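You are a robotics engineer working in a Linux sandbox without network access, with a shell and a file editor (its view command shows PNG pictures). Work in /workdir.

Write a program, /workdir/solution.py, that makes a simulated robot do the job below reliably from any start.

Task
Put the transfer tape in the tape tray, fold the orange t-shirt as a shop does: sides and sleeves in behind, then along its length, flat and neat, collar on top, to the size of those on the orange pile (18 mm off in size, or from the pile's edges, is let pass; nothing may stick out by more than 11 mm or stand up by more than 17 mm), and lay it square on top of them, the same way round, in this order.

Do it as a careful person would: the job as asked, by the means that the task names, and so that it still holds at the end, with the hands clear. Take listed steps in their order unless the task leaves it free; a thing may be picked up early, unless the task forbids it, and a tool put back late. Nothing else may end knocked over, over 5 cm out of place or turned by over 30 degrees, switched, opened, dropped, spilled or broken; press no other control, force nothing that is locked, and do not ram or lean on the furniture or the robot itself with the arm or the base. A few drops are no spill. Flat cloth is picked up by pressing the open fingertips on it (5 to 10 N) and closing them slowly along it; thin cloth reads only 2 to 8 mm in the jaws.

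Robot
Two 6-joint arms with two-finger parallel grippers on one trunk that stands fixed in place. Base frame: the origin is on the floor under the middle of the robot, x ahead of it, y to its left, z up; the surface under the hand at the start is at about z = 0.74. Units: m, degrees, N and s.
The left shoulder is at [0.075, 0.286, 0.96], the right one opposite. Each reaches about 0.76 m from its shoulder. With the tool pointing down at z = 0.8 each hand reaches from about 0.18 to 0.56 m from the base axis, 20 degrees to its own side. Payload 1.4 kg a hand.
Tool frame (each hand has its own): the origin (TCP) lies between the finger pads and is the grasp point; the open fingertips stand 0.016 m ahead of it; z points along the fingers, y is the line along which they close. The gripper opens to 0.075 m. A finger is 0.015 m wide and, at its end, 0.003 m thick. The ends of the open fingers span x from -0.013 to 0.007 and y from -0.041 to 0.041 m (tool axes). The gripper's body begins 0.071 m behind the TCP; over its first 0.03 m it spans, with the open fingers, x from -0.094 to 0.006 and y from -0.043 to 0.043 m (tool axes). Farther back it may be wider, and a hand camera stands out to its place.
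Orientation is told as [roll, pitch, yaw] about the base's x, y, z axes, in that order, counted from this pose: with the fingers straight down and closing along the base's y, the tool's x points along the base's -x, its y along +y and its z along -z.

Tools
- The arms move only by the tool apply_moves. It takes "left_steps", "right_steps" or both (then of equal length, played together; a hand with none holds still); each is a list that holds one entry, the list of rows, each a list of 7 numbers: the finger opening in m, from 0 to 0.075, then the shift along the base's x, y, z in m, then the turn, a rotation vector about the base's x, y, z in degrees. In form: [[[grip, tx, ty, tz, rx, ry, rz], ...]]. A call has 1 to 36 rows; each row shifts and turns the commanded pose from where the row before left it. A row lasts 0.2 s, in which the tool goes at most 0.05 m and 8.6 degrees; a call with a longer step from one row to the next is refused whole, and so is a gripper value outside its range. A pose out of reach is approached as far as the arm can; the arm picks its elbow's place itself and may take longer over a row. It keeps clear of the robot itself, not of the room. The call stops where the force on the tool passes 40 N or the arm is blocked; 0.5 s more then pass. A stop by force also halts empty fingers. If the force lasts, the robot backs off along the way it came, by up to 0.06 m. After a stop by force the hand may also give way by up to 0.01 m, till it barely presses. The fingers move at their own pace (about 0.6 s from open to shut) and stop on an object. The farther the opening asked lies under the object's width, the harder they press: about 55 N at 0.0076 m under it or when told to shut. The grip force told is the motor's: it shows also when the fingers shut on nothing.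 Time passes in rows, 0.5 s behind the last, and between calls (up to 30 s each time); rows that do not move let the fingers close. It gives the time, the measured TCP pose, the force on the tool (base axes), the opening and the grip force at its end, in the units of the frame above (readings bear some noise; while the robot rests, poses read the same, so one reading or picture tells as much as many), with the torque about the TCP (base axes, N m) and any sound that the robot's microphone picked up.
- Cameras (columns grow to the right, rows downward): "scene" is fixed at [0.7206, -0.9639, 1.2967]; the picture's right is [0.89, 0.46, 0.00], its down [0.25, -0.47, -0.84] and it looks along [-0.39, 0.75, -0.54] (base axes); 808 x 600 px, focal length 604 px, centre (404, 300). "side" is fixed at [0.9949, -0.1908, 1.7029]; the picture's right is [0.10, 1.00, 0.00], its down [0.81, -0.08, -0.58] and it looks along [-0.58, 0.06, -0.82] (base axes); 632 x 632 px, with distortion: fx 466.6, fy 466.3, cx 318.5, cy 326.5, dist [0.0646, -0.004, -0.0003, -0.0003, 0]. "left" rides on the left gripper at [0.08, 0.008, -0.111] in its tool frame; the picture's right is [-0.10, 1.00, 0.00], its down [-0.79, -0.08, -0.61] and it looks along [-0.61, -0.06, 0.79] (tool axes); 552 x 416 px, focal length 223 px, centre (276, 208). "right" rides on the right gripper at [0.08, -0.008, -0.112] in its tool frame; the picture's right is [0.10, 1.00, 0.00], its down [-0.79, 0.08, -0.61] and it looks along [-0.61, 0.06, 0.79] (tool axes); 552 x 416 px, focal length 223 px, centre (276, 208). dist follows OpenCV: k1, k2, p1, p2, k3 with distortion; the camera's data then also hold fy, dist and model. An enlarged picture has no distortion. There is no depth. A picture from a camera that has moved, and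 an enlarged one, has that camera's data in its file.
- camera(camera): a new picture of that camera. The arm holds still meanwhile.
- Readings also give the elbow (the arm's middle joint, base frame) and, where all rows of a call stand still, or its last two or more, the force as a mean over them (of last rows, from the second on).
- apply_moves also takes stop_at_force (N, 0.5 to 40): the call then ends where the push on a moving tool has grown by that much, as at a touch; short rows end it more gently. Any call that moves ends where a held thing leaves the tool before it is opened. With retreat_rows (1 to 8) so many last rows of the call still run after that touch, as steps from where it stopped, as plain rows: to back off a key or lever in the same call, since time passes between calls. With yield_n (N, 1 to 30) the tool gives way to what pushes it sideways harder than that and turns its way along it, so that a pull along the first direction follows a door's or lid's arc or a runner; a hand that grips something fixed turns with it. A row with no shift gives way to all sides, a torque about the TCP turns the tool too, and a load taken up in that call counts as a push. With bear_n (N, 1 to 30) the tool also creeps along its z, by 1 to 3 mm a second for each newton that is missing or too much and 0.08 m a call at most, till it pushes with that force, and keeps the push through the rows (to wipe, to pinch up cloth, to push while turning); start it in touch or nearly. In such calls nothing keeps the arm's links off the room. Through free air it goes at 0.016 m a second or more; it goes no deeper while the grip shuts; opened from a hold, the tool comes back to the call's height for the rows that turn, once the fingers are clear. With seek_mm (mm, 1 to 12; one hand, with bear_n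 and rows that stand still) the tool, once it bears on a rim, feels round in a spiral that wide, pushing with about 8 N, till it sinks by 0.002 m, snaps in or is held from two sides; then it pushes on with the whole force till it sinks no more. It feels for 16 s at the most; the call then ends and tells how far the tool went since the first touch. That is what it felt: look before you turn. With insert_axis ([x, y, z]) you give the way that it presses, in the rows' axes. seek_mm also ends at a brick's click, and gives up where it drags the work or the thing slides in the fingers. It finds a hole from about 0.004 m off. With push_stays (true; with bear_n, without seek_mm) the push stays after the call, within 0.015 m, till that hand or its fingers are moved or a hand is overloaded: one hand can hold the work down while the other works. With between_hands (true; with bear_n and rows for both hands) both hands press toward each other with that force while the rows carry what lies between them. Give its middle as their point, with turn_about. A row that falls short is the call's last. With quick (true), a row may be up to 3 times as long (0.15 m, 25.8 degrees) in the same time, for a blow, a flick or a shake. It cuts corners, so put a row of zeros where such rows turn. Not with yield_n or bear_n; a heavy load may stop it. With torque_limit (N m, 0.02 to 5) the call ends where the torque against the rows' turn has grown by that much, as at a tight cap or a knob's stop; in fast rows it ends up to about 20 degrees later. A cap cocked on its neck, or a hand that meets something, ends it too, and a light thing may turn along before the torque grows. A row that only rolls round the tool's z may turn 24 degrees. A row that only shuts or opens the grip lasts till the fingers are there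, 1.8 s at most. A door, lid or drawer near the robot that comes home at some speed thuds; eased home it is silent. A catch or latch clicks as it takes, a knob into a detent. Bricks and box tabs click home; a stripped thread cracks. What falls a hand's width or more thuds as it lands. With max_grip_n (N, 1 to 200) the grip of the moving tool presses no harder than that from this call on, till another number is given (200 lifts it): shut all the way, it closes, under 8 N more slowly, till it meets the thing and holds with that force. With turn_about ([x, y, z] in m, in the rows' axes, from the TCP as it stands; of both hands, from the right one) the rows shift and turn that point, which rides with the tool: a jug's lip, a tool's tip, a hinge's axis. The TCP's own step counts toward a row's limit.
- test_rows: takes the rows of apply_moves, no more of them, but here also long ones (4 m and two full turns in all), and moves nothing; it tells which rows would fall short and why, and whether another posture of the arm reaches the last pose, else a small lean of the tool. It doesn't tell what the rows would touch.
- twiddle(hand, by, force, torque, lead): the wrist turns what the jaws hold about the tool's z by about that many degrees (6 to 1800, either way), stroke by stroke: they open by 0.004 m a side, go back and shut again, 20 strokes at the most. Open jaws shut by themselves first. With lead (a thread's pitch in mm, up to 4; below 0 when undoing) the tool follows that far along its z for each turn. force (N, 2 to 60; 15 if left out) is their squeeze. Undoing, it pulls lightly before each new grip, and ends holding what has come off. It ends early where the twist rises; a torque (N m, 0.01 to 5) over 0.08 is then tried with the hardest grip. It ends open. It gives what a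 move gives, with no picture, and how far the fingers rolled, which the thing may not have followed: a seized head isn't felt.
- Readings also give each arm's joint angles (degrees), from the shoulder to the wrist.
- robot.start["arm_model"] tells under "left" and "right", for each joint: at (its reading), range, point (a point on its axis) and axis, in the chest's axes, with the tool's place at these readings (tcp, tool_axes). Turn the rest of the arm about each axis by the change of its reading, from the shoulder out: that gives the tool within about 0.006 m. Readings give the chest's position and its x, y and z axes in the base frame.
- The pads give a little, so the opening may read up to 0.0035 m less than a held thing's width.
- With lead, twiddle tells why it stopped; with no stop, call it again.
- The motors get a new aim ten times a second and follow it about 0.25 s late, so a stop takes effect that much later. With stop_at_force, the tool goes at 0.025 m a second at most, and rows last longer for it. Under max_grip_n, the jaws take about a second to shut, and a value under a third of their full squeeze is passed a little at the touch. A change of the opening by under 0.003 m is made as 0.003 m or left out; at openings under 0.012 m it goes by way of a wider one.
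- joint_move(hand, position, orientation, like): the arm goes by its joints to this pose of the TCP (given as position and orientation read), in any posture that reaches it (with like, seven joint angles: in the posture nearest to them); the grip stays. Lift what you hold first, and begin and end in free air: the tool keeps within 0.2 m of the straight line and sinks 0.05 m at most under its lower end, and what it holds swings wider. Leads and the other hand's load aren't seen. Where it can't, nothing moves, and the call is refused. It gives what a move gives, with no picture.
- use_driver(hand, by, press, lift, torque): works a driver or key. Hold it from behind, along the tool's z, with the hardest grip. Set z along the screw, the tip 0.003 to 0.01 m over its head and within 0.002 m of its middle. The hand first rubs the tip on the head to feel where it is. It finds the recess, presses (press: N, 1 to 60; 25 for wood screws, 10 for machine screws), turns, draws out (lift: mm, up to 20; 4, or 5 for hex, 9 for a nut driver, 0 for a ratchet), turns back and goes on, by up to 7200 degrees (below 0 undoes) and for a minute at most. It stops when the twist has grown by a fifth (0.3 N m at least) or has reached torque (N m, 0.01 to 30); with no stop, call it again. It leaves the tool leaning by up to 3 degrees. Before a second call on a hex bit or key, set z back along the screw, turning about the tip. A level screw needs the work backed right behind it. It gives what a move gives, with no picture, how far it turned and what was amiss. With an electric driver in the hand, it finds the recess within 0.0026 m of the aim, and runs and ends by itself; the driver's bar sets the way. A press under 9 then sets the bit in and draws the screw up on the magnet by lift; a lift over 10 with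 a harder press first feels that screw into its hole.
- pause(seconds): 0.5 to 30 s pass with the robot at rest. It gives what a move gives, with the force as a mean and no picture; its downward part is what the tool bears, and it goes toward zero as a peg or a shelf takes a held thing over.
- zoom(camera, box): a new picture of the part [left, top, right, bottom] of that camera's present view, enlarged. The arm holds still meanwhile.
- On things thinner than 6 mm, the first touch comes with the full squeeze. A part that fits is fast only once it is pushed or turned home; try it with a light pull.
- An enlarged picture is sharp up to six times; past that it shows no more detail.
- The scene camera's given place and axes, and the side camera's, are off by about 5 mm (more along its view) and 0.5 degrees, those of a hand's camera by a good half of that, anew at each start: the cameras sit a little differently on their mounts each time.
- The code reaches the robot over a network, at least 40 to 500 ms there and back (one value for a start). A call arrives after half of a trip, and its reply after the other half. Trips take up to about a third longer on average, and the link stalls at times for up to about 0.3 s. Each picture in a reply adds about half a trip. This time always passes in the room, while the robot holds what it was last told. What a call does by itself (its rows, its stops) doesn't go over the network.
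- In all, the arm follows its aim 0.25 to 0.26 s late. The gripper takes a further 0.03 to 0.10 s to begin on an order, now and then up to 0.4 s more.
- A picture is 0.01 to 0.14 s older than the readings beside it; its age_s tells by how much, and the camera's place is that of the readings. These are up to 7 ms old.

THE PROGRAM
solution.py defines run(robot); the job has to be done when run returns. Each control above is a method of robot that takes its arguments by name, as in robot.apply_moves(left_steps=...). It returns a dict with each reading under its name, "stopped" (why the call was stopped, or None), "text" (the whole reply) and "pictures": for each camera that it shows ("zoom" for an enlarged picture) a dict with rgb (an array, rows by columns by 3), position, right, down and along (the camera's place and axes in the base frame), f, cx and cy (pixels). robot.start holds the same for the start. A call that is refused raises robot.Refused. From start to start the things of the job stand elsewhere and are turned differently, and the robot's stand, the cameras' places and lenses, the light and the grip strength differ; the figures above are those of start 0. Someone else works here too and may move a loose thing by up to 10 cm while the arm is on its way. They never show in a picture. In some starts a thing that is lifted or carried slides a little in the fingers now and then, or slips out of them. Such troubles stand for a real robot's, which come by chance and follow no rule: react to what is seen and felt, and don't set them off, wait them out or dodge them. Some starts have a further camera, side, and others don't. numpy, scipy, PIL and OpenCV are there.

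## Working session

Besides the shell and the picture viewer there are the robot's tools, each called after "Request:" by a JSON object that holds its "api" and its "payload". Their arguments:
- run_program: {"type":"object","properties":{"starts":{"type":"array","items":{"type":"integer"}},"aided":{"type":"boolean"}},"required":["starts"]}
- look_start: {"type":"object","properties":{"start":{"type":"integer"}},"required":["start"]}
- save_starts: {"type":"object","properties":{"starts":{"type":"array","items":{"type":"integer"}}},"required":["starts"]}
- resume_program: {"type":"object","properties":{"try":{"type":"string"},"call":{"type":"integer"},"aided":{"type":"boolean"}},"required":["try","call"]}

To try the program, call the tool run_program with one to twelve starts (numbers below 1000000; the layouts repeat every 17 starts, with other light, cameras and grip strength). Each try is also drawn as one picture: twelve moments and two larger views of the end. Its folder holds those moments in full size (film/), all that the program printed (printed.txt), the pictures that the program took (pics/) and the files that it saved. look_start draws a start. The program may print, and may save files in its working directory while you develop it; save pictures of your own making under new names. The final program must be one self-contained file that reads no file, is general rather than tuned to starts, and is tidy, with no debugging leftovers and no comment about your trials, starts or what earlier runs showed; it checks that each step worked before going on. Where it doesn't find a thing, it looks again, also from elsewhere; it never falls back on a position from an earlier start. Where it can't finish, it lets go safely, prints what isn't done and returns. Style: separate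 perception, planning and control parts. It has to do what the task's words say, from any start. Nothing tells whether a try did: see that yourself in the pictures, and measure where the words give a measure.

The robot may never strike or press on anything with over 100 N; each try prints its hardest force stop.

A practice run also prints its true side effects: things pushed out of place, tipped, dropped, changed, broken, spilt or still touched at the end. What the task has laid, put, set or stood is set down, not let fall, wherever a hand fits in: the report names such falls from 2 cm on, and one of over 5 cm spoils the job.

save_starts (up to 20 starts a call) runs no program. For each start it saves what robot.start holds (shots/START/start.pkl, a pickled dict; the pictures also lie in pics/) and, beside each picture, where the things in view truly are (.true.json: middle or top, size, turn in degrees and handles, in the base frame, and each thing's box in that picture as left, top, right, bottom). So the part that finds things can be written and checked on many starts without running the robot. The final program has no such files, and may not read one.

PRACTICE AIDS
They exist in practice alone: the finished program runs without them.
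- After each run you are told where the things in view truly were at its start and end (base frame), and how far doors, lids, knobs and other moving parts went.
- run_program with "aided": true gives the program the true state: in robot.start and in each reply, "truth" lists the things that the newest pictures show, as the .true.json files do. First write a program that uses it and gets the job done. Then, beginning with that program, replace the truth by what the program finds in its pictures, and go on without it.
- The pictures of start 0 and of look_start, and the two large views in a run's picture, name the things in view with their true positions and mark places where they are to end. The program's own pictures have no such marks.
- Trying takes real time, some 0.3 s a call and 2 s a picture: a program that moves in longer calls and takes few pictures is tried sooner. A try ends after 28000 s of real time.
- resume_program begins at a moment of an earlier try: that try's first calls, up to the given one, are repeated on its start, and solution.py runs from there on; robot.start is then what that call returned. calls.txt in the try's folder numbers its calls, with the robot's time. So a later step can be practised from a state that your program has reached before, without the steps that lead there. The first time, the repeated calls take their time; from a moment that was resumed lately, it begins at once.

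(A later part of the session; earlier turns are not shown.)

```bash
cd /workdir/src; cat d_plan.py
```

```text
# ---------------------------------------------------------------- planning

MOUNTING_PLATE = (np.array([0, 0, 0.875]), np.array([0.18, 0.44, 0.015]))
FAR_EDGE = 0.735
LINE_OF_SIGHT = unit(np.array([-0.3, 0, 1]))
HANDOVER = np.array([0.42, 0, CLOTH])
CARRY_HEIGHT = 0.04
SHIRT_MIDDLE = 0.23
HALF_LENGTH = 0.243
# Towed by a corner, a folded shirt follows like a trailer this long, askew by these angles on the table and the pile.
TRAILER, SKEW_ON_TABLE, SKEW_ON_PILE = 0.2, 38, 44
# The step of that way at which it is checked, the angle that it lags behind a trailer there, and the swerve per degree.
MIDWAY, LAG_MIDWAY, SWERVE = 11, 10.5, 0.005
FRICTION_RADIUS = 0.095
# How a folded shirt is tugged at a corner: how far in the fingers pinch, how far off the diagonal they may pull,
# what the cloth takes up of the pull (along and across the shirt), and how likely the layers are to shift.
Corner = namedtuple('Corner', 'inset cone slack risk')
FOLD_CORNER = Corner((0.005, 0.017), 50, (-0.004, 0), 1)
HEM_CORNER = Corner((0.002, 0.017), 10, (-0.005, 0.004), 2)
LONGEST_TUG = 0.025
CORNERS = (FOLD_CORNER, HEM_CORNER, HEM_CORNER, FOLD_CORNER)
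# After a miss, a pinch is set this much farther in from the cloth's edge.
DEEPER = 0.003


def raised(pose, height):
    return pose[0] + height * UP, pose[1]


def step_of(paths, index):
    return {hand: path[index] for hand, path in paths.items()}


def frames_between(start, pivot, place, heading, count=10):
    """The frames of cloth that is turned about a point of its axis while this moves to a place."""
    return [Frame(Frame(start.at(pivot) + share * (2 - share) * (place - start.at(pivot)), angle).at(-pivot), angle)
            for share in np.linspace(0, 1, count) for angle in [start.heading + share * wrap(heading - start.heading)]]


def under_mount(frame, shape):
    """How far a shape reaches in under the plate that the arms stand on."""
    points, (front, side, _) = frame.world(rim(shape)), MOUNTING_PLATE[1]
    return (front - points[np.abs(points[:, 1]) < side, 0]).max(initial=0)


class Planner:
    """Finds poses and paths within the arms' range and clear of the robot, the pile and the tray."""

    def __init__(self, arms):
        self.arms = arms
        self.pile = self.tray = None

    def boxes(self):
        return [box for box in (self.pile, self.tray) if box]

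    def faults(self, tips, axes):
        """For each step of a path, how far it leaves the arms' range or comes too near to something."""
        found, balls = [], {}
        for hand in tips:
            beyond, balls[hand] = self.arms[hand].posture(tips[hand], axes[hand])
            x, z = balls[hand][..., 0], balls[hand][..., 2]
            plate = length(np.maximum(np.abs(balls[hand] - MOUNTING_PLATE[0]) - MOUNTING_PLATE[1], 0))
            column = length(np.maximum(np.abs(balls[hand] - self.arms[hand].base) - 0.04 * UP, 0))
            room = np.min([z - TABLE] + [np.hypot(np.maximum(outside(balls[hand], box), 0), np.maximum(z - box.top, 0))
                                         for box in self.boxes()], 0)
            found += [beyond, 500 * (BALL_RADII + 0.016 - plate), 500 * (BALL_RADII + 0.07 - column)[:, :10],
                      500 * (BALL_RADII + 0.008 - room)[:, 1:], 500 * (BALL_RADII + x - FAR_EDGE)]
        if len(tips) == 2:
            gaps = length(balls['left'][:, :, None] - balls['right'][:, None]) - BALL_RADII[:, None] - BALL_RADII
            found.append(500 * (0.028 - gaps.min(2)))
        return np.maximum(np.hstack(found), 0)

    def worst_faults(self, hand, tips, axes):
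        return self.faults({hand: tips}, {hand: axes}).max(1)

    def eased(self, paths, level=(), fixed=()):
        """Leans and turns the tools as little as it takes to make the fingertips' paths possible.

        At the steps in `level` both fingertips of a hand stay equally high; those in `fixed` stay as they are.
        """
        hands = list(paths)
        count = len(paths[hands[0]])
        tips = {hand: np.array([tip for tip, _ in paths[hand]]) for hand in hands}
        wanted = {hand: np.array([axes for _, axes in paths[hand]]) for hand in hands}
        levelled, free = np.zeros((count, 1)), np.ones((count, 1))
        levelled[list(level)], free[list(fixed)] = 40, 0

        def turned(changes):
            return {hand: turn(change * FLAT) @ turn(change * UP) @ wanted[hand]
                    for hand, change in zip(hands, np.hsplit(changes * free, len(hands)))}

        def costs(x):
            changes = x.reshape(count, -1)
            axes = turned(changes)
            return np.hstack([levelled * np.array([axes[hand][:, 2, 1] for hand in hands]).T,
                              changes * np.tile([1, 1, 2.5], len(hands)) / 30,
                              np.diff(changes * free, axis=0, prepend=(changes * free)[:1]) / 15,
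                              self.faults(tips, axes)]).ravel()

        x = np.zeros(count * 3 * len(hands))
        if self.faults(tips, wanted).max() > 0:
            block = np.ones((len(costs(x)) // count, 3 * len(hands)))
            x = least_squares(costs, x, jac_sparsity=kron(diags([1., 1.], [0, -1], (count, count)), block),
                              x_scale=10., ftol=1e-4, max_nfev=150).x
        axes = turned(x.reshape(count, -1))
        self.last = (self.faults(tips, axes).max(), np.abs(x.reshape(count, -1)).max(0).round())  # DEV
        return {hand: list(zip(tips[hand], axes[hand])) for hand in hands}

    def swing(self, starts, goals, clearance, count=7):
        """Ways through free air round the arms' bases, with a clearance over what lies beneath them."""
        def polar(base, tip, axes):
            azimuth = heading_of(tip - base)
            lean = unit(np.cross(axes[:, 2], UP)) * np.degrees(np.arccos(np.clip(-axes[2, 2], -1, 1)))
            twist = wrap(heading_of(-(turn(-lean) @ axes)[:, 0]) - azimuth)
            return np.r_[length((tip - base) * FLAT), azimuth, max(tip[2], TABLE + clearance), twist, lean]

        paths = {}
        for hand, goal in goals.items():
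            base, paths[hand] = self.arms[hand].base, [starts[hand]]
            for reach, azimuth, z, twist, *lean in np.linspace(polar(base, *starts[hand]), polar(base, *goal), count):
                tip = base + reach * toward(azimuth)
                z = max([z] + [box.top + clearance for box in self.boxes() if outside(tip, box) < 0.06])
                paths[hand].append((at_height(tip, z), turn(lean) @ tool(azimuth + twist)))
            paths[hand].append(goal)
        return {hand: path[1:] for hand, path in self.eased(paths, fixed=[0, -1]).items()}

    def rest_pose(self, hand):
        return at_height(self.arms[hand].base + [0.28, 0.06 * SIDE[hand], 0], 0.9), tool(-50 * SIDE[hand])

    def view_pose(self, hand, target, distance, twist=0., slant=(0., 0.), divide=None, floor=0.83):
        """A pose from which the camera sees the target, on the hand's own side of y = divide.

        The twist of the tool and the slant of the look (outward, inward to the other arm) are wishes,
        counted from the arm's line and mirrored for the right hand.
        """
        arm, side = self.arms[hand], SIDE[hand]
        azimuth = heading_of(target - arm.base)
        out, left = toward(azimuth), toward(azimuth + 90)
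        twists, outward, leftward, scales = np.array(list(product(
            range(-105, 106, 15), range(-21, 57, 7), range(-30, 31, 10), (1, 0.85, 0.7)))).T
        axes = turn(leftward[:, None] * out - outward[:, None] * left) @ turn(twists[:, None] * UP) @ tool(azimuth)
        sight = axes @ LINE_OF_SIGHT
        tips = target - distance * scales[:, None] * sight - axes @ CAMERA
        wished = turn(-side * slant[1] * out - slant[0] * left) @ -UP
        cost = (np.abs(twists - side * twist) / 60 + 4 * length(sight - wished) + 4 * (1 - scales)
                + 5 * self.worst_faults(hand, tips, axes) + 500 * np.maximum(floor - tips[:, 2], 0))
        if divide is not None:
            over = side * (divide - arm.posture(tips, axes)[1][..., 1]) + BALL_RADII + 0.015
            cost += 500 * np.maximum(over.max(1), 0)
        return tips[cost.argmin()], axes[cost.argmin()]

    def roll_grips(self, hand, places):
        """Poses that hold the roll at the places, all with the least lean that reaches them, or None."""
        twists, options = np.arange(-100, 101, 10), []
        for lean in range(0, 57, 4):
            poses, total = [], lean / 20
            for place in places:
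                yaws = heading_of(place - self.arms[hand].base) + twists
                axes = np.array([tool(yaw, lean, yaw) for yaw in yaws])
                tips = place + (0.009 + lean / 20000) * UP + 0.008 * axes[..., 2] * FLAT
                fingers = tips + np.array([-0.045, 0.045])[:, None, None] * axes[..., 1]
                cost = np.abs(twists) / 90 + 500 * np.maximum(0.012 - outside(fingers, self.pile).min(0), 0)
                cost += sum(5 * self.worst_faults(hand, tips + rise * UP, axes) for rise in (0, CARRY_HEIGHT))
                poses.append((tips[cost.argmin()], axes[cost.argmin()]))
                total += cost.min()
            options.append((total, poses))
        total, poses = min(options, key=lambda option: option[0])
        return poses if total < 12 else None

    def crowding(self, frames, outline):
        """How much cloth that passes through the frames would rub on the pile or the tray, or leave the table."""
        points = np.array([frame.world(rim(outline)) for frame in frames])
        room = np.min([outside(points, box) for box in self.boxes()] + [FAR_EDGE - points[..., 0]], 0).min(1)
        return (np.maximum(0.03 - room, 0) ** 2).sum() / 0.01 ** 2

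    def slide(self, frames, contacts):
        """Paths of fingertips that bear on the cloth at (u, v, yaw), and draw it taut, while it passes through the frames."""
        middle, paths = np.mean(list(contacts.values()), 0)[:2], {}
        for hand, (*spot, yaw) in contacts.items():
            paths[hand] = [(frame.at(*spot + 0.006 * min(1, step / 3) * unit(spot - middle)), tool(frame.heading + yaw))
                           for step, frame in enumerate(frames)]
        return self.eased(paths, level=range(len(frames)))

    def spin(self, shirt):
        """Turns the flat shirt to lie across the robot's front, collar to the right."""
        options = [frames_between(shirt.frame, SHIRT_MIDDLE, np.array([0.4, y, CLOTH]), 95)
                   for y in np.arange(-0.14, 0.15, 0.01)]
        frames = min(options, key=lambda frames: self.crowding(frames + 3 * frames[-1:], SHIRT)
                     + 20 * abs(frames[-1].at(SHIRT_MIDDLE)[1]))
        return self.slide(frames, {'left': (0.36, 0.125, -35), 'right': (0.075, -0.15, -65)}), frames[-1]

    def flip(self, shirt, fold):
        """Lifts the shirt by the line of its far fold and lays it face down, that fold next to the robot."""
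        laid = Frame([0.195 + fold, shirt.at(SHIRT_MIDDLE)[1] - SHIRT_MIDDLE], 90)
        paths = {}
        for hand, u in (('left', 0.45), ('right', 0.05)):
            start, end = shirt.at(u, -fold - 0.003), laid.at(u + 0.004 * SIDE[hand], fold)
            top = np.array([0.62, end[1], CLOTH + 0.385])
            tips = [start + share * (top - start) * [share, share, 1] for share in (0, 0.08, 0.3, 0.55, 0.8, 1)]
            tips += [end + 0.01 * UP + share * (top - end - 0.01 * UP) for share in (0.85, 0.65, 0.45, 0.27, 0.12, 0)]
            yaws = np.interp(range(12), [0, 5], [shirt.heading - 90, 0]) - 90 * SIDE[hand]
            leans = np.interp(range(12), [7, 11], [0, 25])
            paths[hand] = [(tip, tool(yaw, lean, 180)) for tip, yaw, lean in zip(tips, yaws, leans)]
        return self.eased(paths, level=[0]), laid

    def fold_over(self, fold, grips):
        """Arches from points, gripped at a yaw that changes on the way, over a line at a distance from the fold."""
        paths = {}
        for hand, (start, width, first, last, lean, height) in grips.items():
            radius = -fold.local(start)[1] - width - 0.015
            paths[hand] = [(start + radius * (1 - np.cos(angle)) * fold.across
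                            + (0.55 * radius * np.sin(angle) + height * min(1, angle)) * UP,
                            tool(fold.heading + np.interp(angle, [0.4, 2.6], [first, last]),
                                 lean * angle / np.pi, fold.heading + 90))
                           for angle in np.radians([0, 25, 60, 90, 120, 150, 180])]
        return self.eased(paths, level=[0])

    def side_fold(self, fold, hem_corner, cuff, width, deeper):
        """Folds the second side in by the hem's corner and the sleeve's tip; a little narrower at the sleeve."""
        tip = cuff.at(0.021 + deeper, 0.015 + deeper)
        yaw = min(range(0, -36, -5), key=lambda yaw: -yaw / 5 + self.worst_faults(
            'right', tip[None], tool(fold.heading + yaw, 15, fold.heading + yaw)[None])[0])
        log('   sleeve yaw', yaw)  # DEV
        return self.fold_over(fold, {
            'left': (hem_corner + (0.015 + deeper) * (fold.across - fold.along), width, -180, -180, 0, 0.018),
            'right': (tip, width - 0.005, yaw, yaw / 2, 15, 0.027)})

    def strip_slide(self, strip):
        """Turns the strip to where both hands can fold it along its length."""
        options = []
        for heading, y in product(range(36, 61, 4), np.arange(-0.26, 0.05, 0.015)):
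            fold = Frame([0.25, y], heading)
            frames = frames_between(strip.frame, 0.35, fold.at(0.41), heading)
            options.append((self.crowding(frames + 3 * [frames[-1], fold], strip.shape)
                            + (abs(y + 0.17) / 0.05) ** 2 + (abs(heading - 42) / 10) ** 2, frames))
        cost, frames = min(options, key=lambda option: option[0])
        self.cost = cost  # DEV
        return self.slide(frames, {'left': (0.4, 0, -90), 'right': (0.05, 0, -90)}), frames[-1]

    def shoulders(self, frame, grips, steps, level=()):
        """Paths of the hands that hold the shoulders, through steps of (advance, height, lean)."""
        return self.eased({hand: [(frame.at(u + advance, v - 0.003 * SIDE[hand] * (height > 0)) + height * UP,
                                   turn(lean * frame.across) @ tool(frame.heading - 90 - 25 * SIDE[hand]))
                                  for advance, height, lean in steps] for hand, (u, v) in grips.items()}, level)

    def collar_lift(self, strip, grips):
        """Lifts the strip by its shoulders, which draws the hem nearer."""
        return self.shoulders(strip, grips, [(0, 0, 0), (0, 0.03, 0), (-0.012, 0.12, 0), (-0.04, 0.21, 0),
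                                             (-0.08, 0.265, 0)], [0])

    def collar_lay(self, hem, grips):
        """Lays the lifted shoulders on the hem (a frame at its middle), the collar flush with it.

        They are laid a little to the left, since towing the folded shirt shifts its upper half to the right.
        """
        return self.shoulders(hem, {hand: (-u - 0.042, v + 0.011) for hand, (u, v) in grips.items()},
                              [(-0.19, 0.165, 0), (-0.13, 0.145, 7), (-0.065, 0.1, 13), (-0.015, 0.05, 20),
                               (0, 0.037, 20), (0, 0.031, 20)])

    def packet_slide(self, packet):
        """Brings the folded shirt to where its way onto the pile begins."""
        pile = self.pile.frame
        options = [frames_between(packet.frame, 0, pile.at(0.155 - back, 0.36), pile.heading + 45)
                   for back in np.arange(0, 0.1, 0.01)]
        frames = min(options, key=lambda frames: self.crowding(frames[-1:], footprint(packet))
                     + 100 * length(frames[-1].origin - options[0][-1].origin))
        return self.slide(frames, {'right': (0, 0, -45)}), frames[-1]

    def berth(self, packet):
        """Where the folded shirt belongs: on the pile, a little way out where its fold would touch the robot's mount."""
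        pile = self.pile.frame
        return Frame(pile.at(np.clip(under_mount(pile, packet.shape) - 0.004, 0, 0.008)), pile.heading)

    def drag(self, packet, deeper, turned=0.):
        """Tows the folded shirt by the right end of its fold up onto the pile, so that it ends in line with it.

        Gives the path and the frame that the shirt should have at the step MIDWAY.
        From there on the path swerves to make up for the angle by which the shirt is turned from that frame.
        """
        grip, top = corners_of(packet.shape)[0] + [0.005 + deeper, 0.016 + deeper], self.pile.top
        goal = self.berth(packet)
        first, last = toward(packet.frame.heading + SKEW_ON_TABLE), toward(goal.heading + SKEW_ON_PILE)
        start, end = packet.frame.at(*grip) + TRAILER * first, goal.at(*grip + [0.001, 0]) + TRAILER * last
        way = length(end - start)
        knots = np.array([start, start - 0.3 * way * first, end + 0.45 * way * last, end])
        t = np.linspace(0, 1, 16)[:, None]
        axle = np.hstack([(1 - t) ** 3, 3 * t * (1 - t) ** 2, 3 * t ** 2 * (1 - t), t ** 3]) @ knots
        ahead = unit(np.hstack([(1 - t) ** 2, 2 * t * (1 - t), t ** 2]) @ np.diff(knots, axis=0))
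        tips, headings = axle + TRAILER * ahead, heading_of(-ahead) - SKEW_ON_TABLE
        gone = np.r_[0, np.cumsum(length(np.diff(tips, axis=0)))]
        midway = Frame(Frame(tips[MIDWAY], headings[MIDWAY] - LAG_MIDWAY).at(*-grip), headings[MIDWAY] - LAG_MIDWAY)
        swerve = np.clip(SWERVE * turned, -0.045, 0.03) * unit(np.cross(UP, tips[-1] - tips[MIDWAY]))
        tips[MIDWAY:] += np.sin(np.linspace(0, np.pi, len(tips) - MIDWAY))[:, None] * swerve
        tips[:, 2] = np.interp(gone, [0, 0.07, gone[-1] - 0.08, gone[-1]], [CLOTH, top + 0.06, top + 0.06, top + 0.018])
        return self.eased({'right': [(tip, tool(heading - 90)) for tip, heading in zip(tips, headings)]}, level=[0]), midway

    def watch_pose(self, packet, midway):
        """Where the left hand looks along the towed shirt's hem, out of the right hand's way."""
        return self.view_pose('left', midway.at(0.14, 0.02), 0.44, -60, (25, -15), packet.frame.origin[1] - 0.02, 0.87)

    def deviation(self, packet):
        """How far the edges of the shirt on the pile lie from where they belong."""
        outline = footprint(self.pile)
        return max(np.abs(self.berth(packet).local(packet.frame.world(outline)) - outline).max(),
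                   under_mount(packet.frame, packet.shape))

    def tug(self, packet, corners, misses):
        """The largest of the outward pulls at corners that together square the shirt on the pile, or None.

        A corner is left alone where it is out of reach, and is shunned after misses at it.
        """
        frame, goal, yaw = packet.frame, self.berth(packet), packet.frame.heading - 90
        leans = np.arange(-35, 26, 5)
        leaning = np.array([tool(yaw, lean, yaw) for lean in leans])
        grips, pulls, effects = {}, [], []
        for index, (corner, kind, diagonal) in enumerate(zip(corners, CORNERS, DIAGONALS)):
            inset = np.add(kind.inset, DEEPER * misses[index])
            tip = at_height(corner - inset * diagonal @ frame.axes, self.pile.top + 0.012)
            awkward = self.worst_faults('right', np.tile(tip, (len(leans), 1)), leaning) + np.abs(leans) / 60
            log('   corner', index, tip, awkward.min().round(1))  # DEV
            if awkward.min() > 10:
                continue
            grips[index], lever = (tip, leaning[awkward.argmin()]), (tip - frame.origin) * FLAT
            for angle in range(-kind.cone, kind.cone + 1, 10):
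                shift = toward(heading_of(lever) + angle)
                spin = np.cross(lever, shift) / FRICTION_RADIUS ** 2
                pulls.append(np.outer(np.arange(4) == index, shift + np.cross(spin, lever)))
                effort = 0.1 * (kind.risk + misses[index] + awkward.min() / 2) * length(pulls[-1][index])
                effects.append([*goal.axes @ shift, CORNER_RADIUS * spin[2], effort])
        if not grips:
            return None
        wanted = [*-goal.local(frame.origin), CORNER_RADIUS * np.radians(wrap(goal.heading - frame.heading)), 0]
        ways = 0.9 * np.tensordot(nnls(np.transpose(effects), wanted)[0], pulls, 1)
        best = (length(ways) * np.where(outside(corners, self.pile) > 0.012, 0.3, 1) * (length(ways) > 0.005)).argmax()
        log('   tug at', best, goal.local(grips.get(best, [UP])[0]), 'by', (1000 * ways @ goal.axes.T).round().astype(int).tolist())  # DEV
        if length(ways[best]) < 0.005:
            return None
        (tip, axes), inward = grips[best], -DIAGONALS[best, 0] * frame.along
        end = tip + unit(ways[best]) * min(length(ways[best]), LONGEST_TUG) + CORNERS[best].slack * DIAGONALS[best] @ frame.axes
        path = [tip, tip + 0.014 * UP + 0.008 * inward, end + 0.014 * UP, end + 0.006 * UP]
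        return self.eased({'right': [(point, axes) for point in path]}, level=range(len(path))), inward, best
```

```bash
cd /workdir/src; cat e_ctl.py; cat f_job.py
```

```text
# ---------------------------------------------------------------- control

ROW_TIME = 0.2
WIDE_OPEN = 0.075
DOWNWARD = [0, 0, -1]
CLEARANCE = 0.1
HOVER_HEIGHT = 0.06
# What the fingers read on a pleat of one layer of cloth, and on one of the shirt's front and back together.
THIN_PINCH, THICK_PINCH = 0.0014, 0.0025


class Hands:
    """Moves both hands in true poses, and takes their pictures."""

    def __init__(self, robot):
        self.robot, self.reply = robot, robot.start
        chest, axes = np.array(robot.start['chest position']), np.array(robot.start['chest axes'])
        self.arms = {}
        for hand in HANDS:
            joints = np.array(robot.start['arm_model'][hand]['point']) @ axes + chest
            self.arms[hand] = Arm(at_height(joints[0], joints[1][2]))
        self.planner = Planner(self.arms)
        self.opening = dict.fromkeys(HANDS, WIDE_OPEN)

    def reading(self, hand):
        axes = Rotation.from_euler('xyz', self.reply[hand + '_orientation'], degrees=True).as_matrix() @ tool(0)
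        return np.array(self.reply[hand + '_position']) + axes @ FINGERTIP, axes

    def pose(self, hand):
        return self.arms[hand].true_pose(self.reading(hand))

    def gap(self, hand):
        return self.reply[hand + '_finger_gap']

    def look(self, hands):
        """A picture of each hand's camera, once the arms have come to rest."""
        for _ in range(4):
            before = [self.reading(hand)[0] for hand in hands]
            self.reply = self.robot.pause(seconds=0.5)
            if length(np.array([self.reading(hand)[0] for hand in hands]) - before).max() < 0.001:
                break
        return [View(self.picture(hand), self.arms[hand], self.reading(hand), self.gap(hand)) for hand in hands]

    def picture(self, hand):
        return self.robot.camera(camera=hand)['pictures'][hand]

    def send(self, rows, **options):
        for first in range(0, max(map(len, rows.values())), 36):
            steps = {hand + '_steps': [np.array(part[first:first + 36], float).tolist()] for hand, part in rows.items()}
            self.reply = self.robot.apply_moves(**steps, **options)
            if self.reply['stopped']:
                break
        self.opening.update({hand: part[-1][0] for hand, part in rows.items()})

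    def grip(self, hands, *openings, **options):
        self.send({hand: [[opening] + [0] * 6 for opening in openings] for hand in hands}, **options)

    def follow(self, paths, speed, opening=None, since=None, **options):
        """Goes through the poses, from where the hands are or by the steps from the poses in `since`."""
        aims = {hand: [self.arms[hand].reading_for(since[hand]) if since else self.reading(hand)]
                + [self.arms[hand].reading_for(pose) for pose in path] for hand, path in paths.items()}
        places = {hand: np.array([tip - axes @ FINGERTIP for tip, axes in aim]) for hand, aim in aims.items()}
        turns = {hand: Rotation.from_matrix([axes for _, axes in aim]) for hand, aim in aims.items()}
        times = np.max([np.maximum(length(np.diff(places[hand], axis=0)) / speed,
                                   np.degrees((turns[hand][1:] * turns[hand][:-1].inv()).magnitude()) / 42)
                        for hand in paths], 0)
        clock = np.r_[0, np.cumsum(times + 1e-6)]
        ticks = np.linspace(0, clock[-1], int(np.ceil(clock[-1] / ROW_TIME)) + 1)
        rows = {}
        for hand in paths:
            shifts = np.diff([np.interp(ticks, clock, line) for line in places[hand].T]).T
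            tools = Slerp(clock, turns[hand])(ticks)
            rows[hand] = np.c_[np.full(len(shifts), self.opening[hand] if opening is None else opening),
                               shifts, (tools[1:] * tools[:-1].inv()).as_rotvec(degrees=True)]
        self.send(rows, **options)

    def off(self, goals):
        return max(length(self.pose(hand)[0] - goal[0]) for hand, goal in goals.items())

    def settle(self, goals, tolerance=0.002):
        """Makes up for what the soft joints fall short of a pose; tells whether the hands are near it."""
        for share in (1, 1, 0.6):
            if self.off(goals) > tolerance:
                self.follow({hand: [(share * tip + (1 - share) * self.pose(hand)[0], axes)]
                             for hand, (tip, axes) in goals.items()}, 0.08)
        log('   unsettled', *[(1000 * (self.pose(h)[0] - p[0])).round(1) for h, p in goals.items()]) if self.off(goals) > 0.006 else 0  # DEV
        return self.off(goals) < 0.015

    def swing(self, goals, opening=None, clearance=CLEARANCE, speed=0.24):
        self.follow(self.planner.swing({hand: self.pose(hand) for hand in goals}, goals, clearance), speed, opening)
        return self.off(goals) < 0.035

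    def rest(self, hands):
        for hand in hands:
            if self.off({hand: self.planner.rest_pose(hand)}) > 0.035:
                self.swing({hand: self.planner.rest_pose(hand)})

    def travel(self, goals, opening):
        """Goes through free air; where that is held up, one hand after the other, by way of their rests."""
        if not self.swing(goals, opening):
            log('   travel held up', self.off(goals))  # DEV
            self.rest(HANDS)
            if not all([self.swing({hand: goal}, opening) for hand, goal in goals.items()]):
                raise Mishap('a hand does not get to its place')

    def hover(self, poses, opening):
        self.travel({hand: raised(pose, HOVER_HEIGHT) for hand, pose in poses.items()}, opening)

    def bear(self, hands, force):
        """Lets the hands sink till they bear on something with this force."""
        self.send({hand: [[self.opening[hand]] + [0] * 6] * 6 for hand in hands}, bear_n=force, insert_axis=DOWNWARD)

    def press(self, poses, force):
        """Sets the open fingertips down at the poses and bears on them."""
        self.settle({hand: raised(pose, 0.032) for hand, pose in poses.items()}, 0.004)
        if not self.settle({hand: raised(pose, 0.01) for hand, pose in poses.items()}):
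            raise Mishap('a hand does not get to its place')
        log('   over', *[(1000 * (self.pose(h)[0] - p[0])).round(1) for h, p in poses.items()])  # DEV
        self.bear(poses, force)
        log('   bear', *[(1000 * (self.pose(h)[0] - p[0])).round(1) for h, p in poses.items()])  # DEV

    def slide(self, paths):
        """Takes the cloth along under the open fingertips."""
        self.press(step_of(paths, 0), 4)
        self.follow(step_of(paths, slice(1, None)), 0.09, since=step_of(paths, 0), bear_n=4, insert_axis=DOWNWARD)
        log('   slid', *[(1000 * (self.pose(h)[0] - p[-1][0])).round(1) for h, p in paths.items()])  # DEV
        self.follow({hand: [(at_height(path[-1][0], self.pose(hand)[0][2]), path[-1][1])] for hand, path in paths.items()},
                    0.05, bear_n=4, insert_axis=DOWNWARD)
        self.withdraw(paths)

    def pinch(self, poses, thickness, creep=np.zeros(3)):
        """Pinches up at least this thickness of cloth and lifts it a little; the hands shift by `creep` while the fingers shut."""
        self.press(poses, 8)
        openings = [*np.arange(max(self.opening[hand] for hand in poses) - 0.01, 0.0115, -0.01), 0]
        step = creep / len(openings) - 1e-4 * UP
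        self.send({hand: [[opening, *step, 0, 0, 0] for opening in openings] for hand in poses})
        log('   shut', *[(1000 * (self.pose(h)[0] - p[0])).round(1) for h, p in poses.items()], [self.gap(h) for h in poses])  # DEV
        self.follow({hand: [raised(self.pose(hand), 0.025)] for hand in poses}, 0.1)
        log('   lift', *[(1000 * (self.pose(h)[0] - p[0])).round(1) for h, p in poses.items()], [self.gap(h) for h in poses])  # DEV
        if min(map(self.gap, poses)) < thickness:
            raise Mishap('the cloth cannot be pinched up')

    def carry(self, paths, speed):
        """Takes pinched cloth along the paths; where the arms are held up, on from the next step."""
        done, count = 1, max(map(len, paths.values()))
        while done < count:
            self.follow(step_of(paths, slice(done, None)), speed)
            log('   carried', *[(1000 * (self.pose(h)[0] - p[-1][0])).round(1) for h, p in paths.items()], [self.gap(h) for h in paths])  # DEV
            done += 1 + np.argmin([self.off(step_of(paths, index)) for index in range(done, count)])
            if not self.holds_cloth(paths) and done < count / 2:
                self.follow(step_of(paths, slice(done - 1, 0, -1)), speed)
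                raise Mishap('the cloth slipped from the fingers')

    def tow(self, hand, path):
        """Draws pinched cloth along a path step by step, so that the soft joints keep closely to it."""
        for pose in path:
            if self.holds_cloth([hand]):
                self.follow({hand: [pose]}, 0.09)

    def holds_cloth(self, hands):
        return min(map(self.gap, hands)) > THIN_PINCH / 2

    def stroke_out(self, ends, *ways):
        """Lets go low over the cloth and moves on, so that the pinched ends lie down flat."""
        self.settle(ends)
        self.grip(ends, 0.02)
        self.follow(self.planner.eased({hand: [(tip + share * way, axes) for share in (0.5, 1)]
                                        for (hand, (tip, axes)), way in zip(ends.items(), ways)}), 0.06)
        self.withdraw(ends)

    def let_go(self):
        """Sets down whatever the hands have shut on, and opens them."""
        tips = {hand: self.pose(hand)[0] for hand in HANDS if self.opening[hand] == 0}
        if tips:
            floors = {hand: max([CLOTH] + [box.top for box in self.planner.boxes() if outside(tip, box) < 0.02])
                      for hand, tip in tips.items()}
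            self.follow({hand: [(at_height(tip, floors[hand] + 0.01), self.pose(hand)[1])] for hand, tip in tips.items()}, 0.08)
            self.release(tips, min(max(map(self.gap, tips)) + 0.02, WIDE_OPEN))

    def holds_roll(self, hand):
        return 0.03 < self.gap(hand) < 0.06

    def withdraw(self, hands, distance=0.045):
        poses = {hand: self.pose(hand) for hand in hands}
        self.follow({hand: [(tip + distance * unit(UP - 2 * axes[:, 2]), axes)] for hand, (tip, axes) in poses.items()}, 0.12)

    def release(self, hands, opening=0.022, **options):
        self.grip(hands, opening, **options)
        self.withdraw(hands)


# ---------------------------------------------------------------- the job

ATTEMPTS = 4
# Looks at the flat shirt: the spot on it, distance, twist of the tool and slant.
SURVEY_LOOKS = (((0.42, 0.13), 0.24, 80, (15, 0)), ((0.40, 0.10), 0.32, 0, (15, 0)),
                ((0.19, 0.20), 0.2, -30, (20, 15)), ((0.12, 0.21), 0.24, -90, (0, 0)),
                ((0.03, 0.09), 0.22, 20, (0, 0)), ((0.13, 0.2), 0.22, 80, (0, -10)),
                ((0.2, 0.08), 0.36, 45, (0, 0)))
CLOTH_LOOKS = ((60, (5, 0), 0.32), (-20, (0, 0), 0.34), (100, (20, 10), 0.32), (-70, (0, -10), 0.36), (20, (25, -10), 0.38))


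class Job:
    def __init__(self, robot):
        self.hands = Hands(robot)
        self.planner = self.hands.planner
        self.shirt = self.tape = self.hub = self.packet = None

    def look_at(self, targets, distance, twist=0., slant=(0., 0.), floor=0.83):
        """Pictures of one point for each hand given, taken together."""
        divide = (targets['left'][1] + targets['right'][1]) / 2 if len(targets) == 2 else None
        self.hands.travel({hand: self.planner.view_pose(hand, at_height(target, TABLE), distance, twist, slant, divide, floor)
                           for hand, target in targets.items()}, WIDE_OPEN)
        return self.hands.look(targets)

    def look_over_table(self, x=0.42, twist=0.):
        return [view for y in (0.45, 0.14)
                for view in self.look_at({hand: (x, SIDE[hand] * y) for hand in HANDS}, 0.42, twist)]

    def search(self, name, find, views=()):
        """Looks for a thing in the views at hand, then all over the table."""
        found = find(views) if views else None
        for x, twist in ((0.42, 0), (0.55, 60), (0.3, -60)):
            if found is None:
                found = find(self.look_over_table(x, twist))
        if found is None:
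            raise Trouble(f'the {name} is not to be seen')
        return found

    def survey(self):
        """Finds the shirt, by it the errors of both arms, and then the other things."""
        for attempt in range(ATTEMPTS):
            views = self.look_over_table(0.42 + 0.03 * attempt, 20 * attempt)
            shirt = match_shape(cloth_map(views, CLOTH), SHIRT, range(-180, 180, 4))[0]
            for (u, v), distance, twist, slant in SURVEY_LOOKS:
                spots = sorted([shirt.at(u, v), shirt.at(u, -v)], key=lambda spot: -spot[1])
                views += self.look_at(dict(zip(HANDS, spots)), distance, twist, slant, 0.81)
            self.shirt, misfits = calibrate({'left': views[::2], 'right': views[1::2]}, shirt)
            log('shirt', self.shirt.origin, self.shirt.heading, np.round(misfits, 1), [a.errors.round(1).tolist() for a in self.hands.arms.values()])  # DEV
            if len(misfits) >= len(views) - 3 and np.percentile(misfits, 80) < 2:
                break
        else:
            raise Trouble('the shirt is not seen lying flat')
        self.planner.tray = self.search('tray', find_tray, views)
        self.tape = self.search('tape', find_tape, views)
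        self.measure_pile(views)

    def look_round(self, target, find):
        """Looks at a folded shirt from three sides, and from farther off if it isn't found."""
        for attempt in range(ATTEMPTS):
            views = [view for twist, slant in ((-70, (0, -20)), (0, (0, 0)), (70, (0, 20)))
                     for view in self.look_at({'right': target}, 0.34 + 0.03 * attempt, twist + 10 * attempt, slant, 0.87)]
            try:
                return find(views)
            except Trouble as trouble:
                log('   not found:', trouble)  # DEV
                if attempt == ATTEMPTS - 1:
                    raise

    def measure_pile(self, views):
        near = self.search('pile', lambda views: find_other_cloth(views, self.shirt), views)
        self.planner.pile, self.hub = self.look_round(near, lambda views: find_pile(views, near))
        log('pile', self.planner.pile.frame.origin, self.planner.pile.frame.heading, np.round(self.planner.pile[1:4], 4))  # DEV

    def check_pile(self):
        """Measures the pile anew if its print is no longer where it was."""
        views = self.look_at({'right': self.hub}, 0.34, floor=0.87)
        with suppress(Trouble):
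            log('   hub moved', find_hub(views, self.hub, self.hub[2:]) - self.hub)  # DEV
            if length(find_hub(views, self.hub, self.hub[2:]) - self.hub) < 0.012:
                return
        self.planner.pile, self.hub = self.look_round(self.hub, lambda views: find_pile(views, self.hub))

    # ---- the tape

    def put_tape_away(self):
        """Brings the roll to the tray, by way of the table's middle if no one hand reaches both."""
        for _ in range(2 * ATTEMPTS):
            tray = self.planner.tray
            owner = 'left' if tray.frame.origin[1] > 0 else 'right'
            views = self.look_at({owner: tray.frame.origin}, 0.27)
            tray = self.planner.tray = self.search('tray', find_tray, views)
            if outside(self.tape, tray) < 0:
                self.tape = self.search('tape', find_tape, views)
            log('tape', self.tape, 'tray', tray.frame.origin)  # DEV
            if outside(self.tape, tray) < -0.015:
                return
            grips = self.planner.roll_grips(owner, [self.tape, tray.frame.origin + 0.003 * UP])
            hand = owner if grips else next(hand for hand in HANDS if hand != owner)
            grips = grips or self.planner.roll_grips(hand, [self.tape, HANDOVER])
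            if not grips:
                raise Trouble('the tape is out of reach')
            self.hands.rest([other for other in HANDS if other != hand])
            self.tape = self.search('tape', find_tape, self.carry_tape(hand, *grips, tray if hand == owner else None))
            self.hands.rest([hand] if hand != owner else [])
        raise Trouble('the tape does not get into the tray')

    def carry_tape(self, hand, grip, goal, tray):
        """One try at moving the roll; gives pictures of where the try ended."""
        hands = self.hands
        hands.hover({hand: grip}, WIDE_OPEN)
        views = hands.look([hand])
        seen = find_tape(views)
        log('   grip', hand, grip[0], grip[1][:, 2], 'seen', seen)  # DEV
        if seen is None or length((seen - self.tape) * FLAT) > 0.022:
            return views
        grip = grip[0] + (seen - self.tape) * FLAT, grip[1]
        hands.settle({hand: raised(grip, 0.025)})
        hands.settle({hand: grip})
        hands.grip([hand], 0, max_grip_n=15)
        taken = hands.pose(hand)
        log('   taken', taken[0], hands.gap(hand))  # DEV
        if hands.holds_roll(hand):
            goal = raised(goal, taken[0][2] - grip[0][2])
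            hands.settle({hand: raised(taken, CARRY_HEIGHT)}, 0.005)
            hands.swing({hand: raised(goal, CARRY_HEIGHT)}, None, 0.016, 0.16)
        if hands.holds_roll(hand):
            hands.settle({hand: raised(goal, CARRY_HEIGHT)}, 0.005)
            if tray and not tray_is_under(hands.look([hand])[0], tray):
                log('   tray gone')  # DEV
                goal = taken
                hands.swing({hand: raised(goal, CARRY_HEIGHT)}, None, 0.016, 0.16)
            hands.settle({hand: raised(goal, 0.016)}, 0.004)
            hands.bear([hand], 2)
        log('   down', hands.pose(hand)[0], hands.gap(hand))  # DEV
        hands.release([hand], 0.064, max_grip_n=200)
        return self.look_at({hand: hands.pose(hand)[0]}, 0.24)

    # ---- looking at the shirt

    @property
    def width(self):
        return self.planner.pile.width - 0.002

    def see_cloth(self, shape, spots, measure=lambda *seen: None):
        """Looks at the shirt, more and more, till its known outline is found and can be measured."""
        views, expected = [], self.shirt
        for twist, slant, distance in CLOTH_LOOKS:
            views += self.look_at({hand: self.shirt.at(*spot) for hand, spot in spots.items()}, distance, twist, slant)
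            if len(views) >= 2 * len(spots):
                frame, agreement = match_shape(cloth_map(views, CLOTH, self.planner.pile), shape,
                                               expected.heading + np.arange(-30, 31, 3))
                log('   seen', frame.origin, frame.heading, agreement)  # DEV
                if agreement > 0.6:
                    with suppress(Trouble):
                        outline = outline_of(views, CLOTH + 0.002, self.planner.pile)
                        self.shirt = fit_shape(outline, frame, shape)
                        return Cloth(self.shirt, shape, measure(self.shirt, outline, self.width / 2))
        raise Trouble('the shirt does not lie as it should')

    def see_flat(self):
        return self.see_cloth(SHIRT, {'left': (0.36, 0), 'right': (0.12, 0)})

    def see_open_side(self):
        return self.see_cloth(folded_outline(left=self.width / 2), {'left': (0.36, -0.01), 'right': (0.12, -0.03)},
                              measure_open_side)

    def see_strip(self):
        """The shirt with both sides in; its frame then lies midway between the folds."""
        half = self.width / 2
        strip = self.see_cloth(folded_outline(half, half), {'left': (0.32, 0), 'right': (0.05, 0)}, measure_strip)
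        self.shirt, width, shoulders = strip.marks
        log('strip', self.shirt.origin, self.shirt.heading, 'width %.4f' % width, shoulders)  # DEV
        truth(self.shirt)  # DEV
        return Cloth(self.shirt, strip.shape, (width, shoulders))

    def see_packet(self):
        self.hands.rest(['left'])
        self.packet = self.look_round(self.shirt.origin, lambda views: find_packet(views, self.shirt))
        log('packet', self.packet.frame.origin, self.packet.frame.heading, 'turned', self.packet.frame.heading - self.shirt.heading, np.round(self.packet[1:4], 4))  # DEV
        truth(self.packet.frame)  # DEV
        self.shirt = self.packet.frame
        return self.packet

    def see_on_pile(self):
        pile = self.planner.pile
        return self.look_round(pile.frame.origin, lambda views: find_on_pile(views, self.packet, pile))

    # ---- handling the shirt

    def handle(self, see, act, cloth=None):
        """Acts on the shirt as it was seen; after a mishap, lets go, looks again and tries anew."""
        for attempt in range(ATTEMPTS):
            try:
                return act(see() if attempt or not cloth else cloth, attempt)
            except Mishap as mishap:
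                log('   MISHAP', mishap)  # DEV
                self.hands.let_go()
                if attempt == ATTEMPTS - 1:
                    raise

    def approach(self, cloth, paths, opening, attempt):
        """Brings the hands over the paths' beginning; on a first try, checks that the shirt still lies there."""
        log('   plan %.2f' % self.planner.last[0], self.planner.last[1])  # DEV
        self.hands.hover(step_of(paths, 0), opening)
        if not attempt and not lies_at(self.hands.look(paths), cloth.frame, cloth.shape, self.planner.pile):
            raise Mishap('the shirt was moved')

    def take(self, cloth, paths, opening, thickness, attempt):
        self.approach(cloth, paths, opening + DEEPER * attempt, attempt)
        self.hands.pinch(step_of(paths, 0), thickness * 0.9 ** attempt)

    def slide_into_place(self, see, plan, cloth=None):
        """Slides the shirt till it is seen where the plan wants it; gives that last sight of it."""
        def slide(cloth, attempt):
            paths, goal = plan(cloth)
            self.approach(cloth, paths, 0.07, attempt)
            self.hands.slide(paths)
            return goal

        for _ in range(ATTEMPTS):
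            self.shirt = goal = self.handle(see, slide, cloth)
            cloth = see()
            middle = cloth.shape.mean(0)
            log('slid to', goal.at(*middle), goal.heading, 'off', cloth.frame.at(*middle) - goal.at(*middle), cloth.frame.heading - goal.heading)  # DEV
            if abs(wrap(cloth.frame.heading - goal.heading)) < 12 and length(cloth.frame.at(*middle) - goal.at(*middle)) < 0.035:
                return cloth
        raise Trouble('the shirt does not slide into place')

    def flip(self, shirt, attempt):
        paths, laid = self.planner.flip(shirt.frame, self.width / 2)
        self.take(shirt, paths, 0.034, THICK_PINCH, attempt)
        self.hands.carry(step_of(paths, slice(6)), 0.18)
        self.hands.carry(step_of(paths, slice(5, None)), 0.14)
        self.hands.release(HANDS)
        self.shirt = laid

    def fold_side(self, shirt, attempt):
        fold, hem_corner, cuff = shirt.marks
        log('flipped', self.shirt.origin, self.shirt.heading, 'near', self.shirt.local(fold.origin), fold.heading, 'hem', self.shirt.local(hem_corner), 'sleeve', self.shirt.local(cuff.origin))  # DEV
        paths = self.planner.side_fold(fold, hem_corner, cuff, self.width, DEEPER * attempt)
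        self.take(shirt, paths, 0.03, THIN_PINCH, attempt)
        self.hands.carry(paths, 0.12)
        self.hands.stroke_out(step_of(paths, -1), 0.035 * fold.across, 0.04 * fold.across + 0.02 * fold.along)
        self.shirt = Frame(fold.at(0, -self.width / 2), fold.heading)

    def fold_collar(self, strip, attempt):
        width, shoulders = strip.marks
        grips = {hand: point + [0.02 + DEEPER * attempt, 0] for hand, point in shoulders.items()}
        paths = self.planner.collar_lift(strip.frame, grips)
        self.take(strip, paths, 0.03, 0.0021, attempt)
        self.hands.carry(paths, 0.14)
        hem = find_hem(outline_of(self.hands.look(HANDS), CLOTH + 0.004, self.planner.pile), strip.frame, width)
        log('   hem', strip.frame.local(hem.origin), hem.heading - strip.frame.heading, grips)  # DEV
        paths = self.planner.collar_lay(hem, grips)
        log('   lay', self.planner.last)  # DEV
        self.hands.carry({hand: [self.hands.pose(hand)] + path[:-1] for hand, path in paths.items()}, 0.12)
        self.hands.stroke_out(step_of(paths, -1), 0.08 * hem.along, 0.08 * hem.along)
        self.shirt = Frame(hem.at(-HALF_LENGTH / 2), hem.heading)

    def drag(self, packet, attempt):
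        """Tows the folded shirt onto the pile; midway, the left hand's camera tells how to steer it."""
        self.check_pile()
        hands, deeper = self.hands, DEEPER * attempt
        paths, midway = self.planner.drag(packet, deeper)
        hands.swing({'left': self.planner.watch_pose(packet, midway)}, WIDE_OPEN)
        self.take(packet, paths, 0.05, THICK_PINCH, attempt)
        hands.carry(step_of(paths, slice(6)), 0.09)
        hands.tow('right', paths['right'][6:MIDWAY + 1])
        drag_log(self, MIDWAY, paths['right'][MIDWAY])  # DEV
        with suppress(Trouble):
            turned = find_turn(hands.look(['left']), midway, self.planner.pile)
            log('HEM %.1f' % turned, 'mid %.1f' % (midway.heading - self.planner.pile.frame.heading))  # DEV
            paths = self.planner.drag(packet, deeper, turned)[0]
        hands.tow('right', paths['right'][MIDWAY + 1:])
        hands.settle(step_of(paths, -1))
        hands.release(['right'], 0.03)
        hands.rest(['left'])

    def tug(self, paths, inward):
        """Pinches a corner from outside, with the inner finger all but at rest, and pulls it."""
        log('   plan %.2f' % self.planner.last[0], self.planner.last[1])  # DEV
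        self.hands.hover(step_of(paths, 0), 0.04)
        self.hands.pinch(step_of(paths, 0), THIN_PINCH, 0.016 * inward)
        self.hands.carry(paths, 0.05)
        self.hands.settle(step_of(paths, -1))
        self.hands.release(['right'], 0.03)

    # ---- the steps

    def fold_first_side(self):
        """Turns the shirt across, lifts it by the line of one fold and lays it face down with that side on its back."""
        shirt = self.slide_into_place(self.see_flat, self.planner.spin, Cloth(self.shirt, SHIRT, None))
        self.handle(self.see_flat, self.flip, shirt)

    def fold_second_side(self):
        self.handle(self.see_open_side, self.fold_side)

    def fold_in_half(self):
        """Lifts the strip by its shoulders and lays them on the hem, so that the collar comes on top."""
        self.handle(self.see_strip, self.fold_collar, self.slide_into_place(self.see_strip, self.planner.strip_slide))

    def lay_on_pile(self):
        self.handle(self.see_packet, self.drag, self.slide_into_place(self.see_packet, self.planner.packet_slide))

    def square_on_pile(self):
        """Tugs at the shirt's corners till it lies square; the more tugs it took, the more is let pass."""
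        misses = np.zeros(4)
        for tolerance in np.linspace(0.012, 0.016, 5):
            packet, corners = self.see_on_pile()
            deviation = self.planner.deviation(packet)
            log('on pile', np.r_[1000 * self.planner.berth(packet).local(packet.frame.origin), wrap(packet.frame.heading - self.planner.pile.frame.heading), 1000 * deviation].round(1)); on_pile(self)  # DEV
            plan = deviation > tolerance and tolerance < 0.016 and self.planner.tug(packet, corners, misses)
            if not plan:
                break
            paths, inward, corner = plan
            try:
                self.tug(paths, inward)
            except Mishap as mishap:
                log('   MISHAP', mishap)  # DEV
                self.hands.let_go()
                misses[corner] += 1
        if deviation > 0.018:
            raise Trouble('the shirt does not come to lie square')
```

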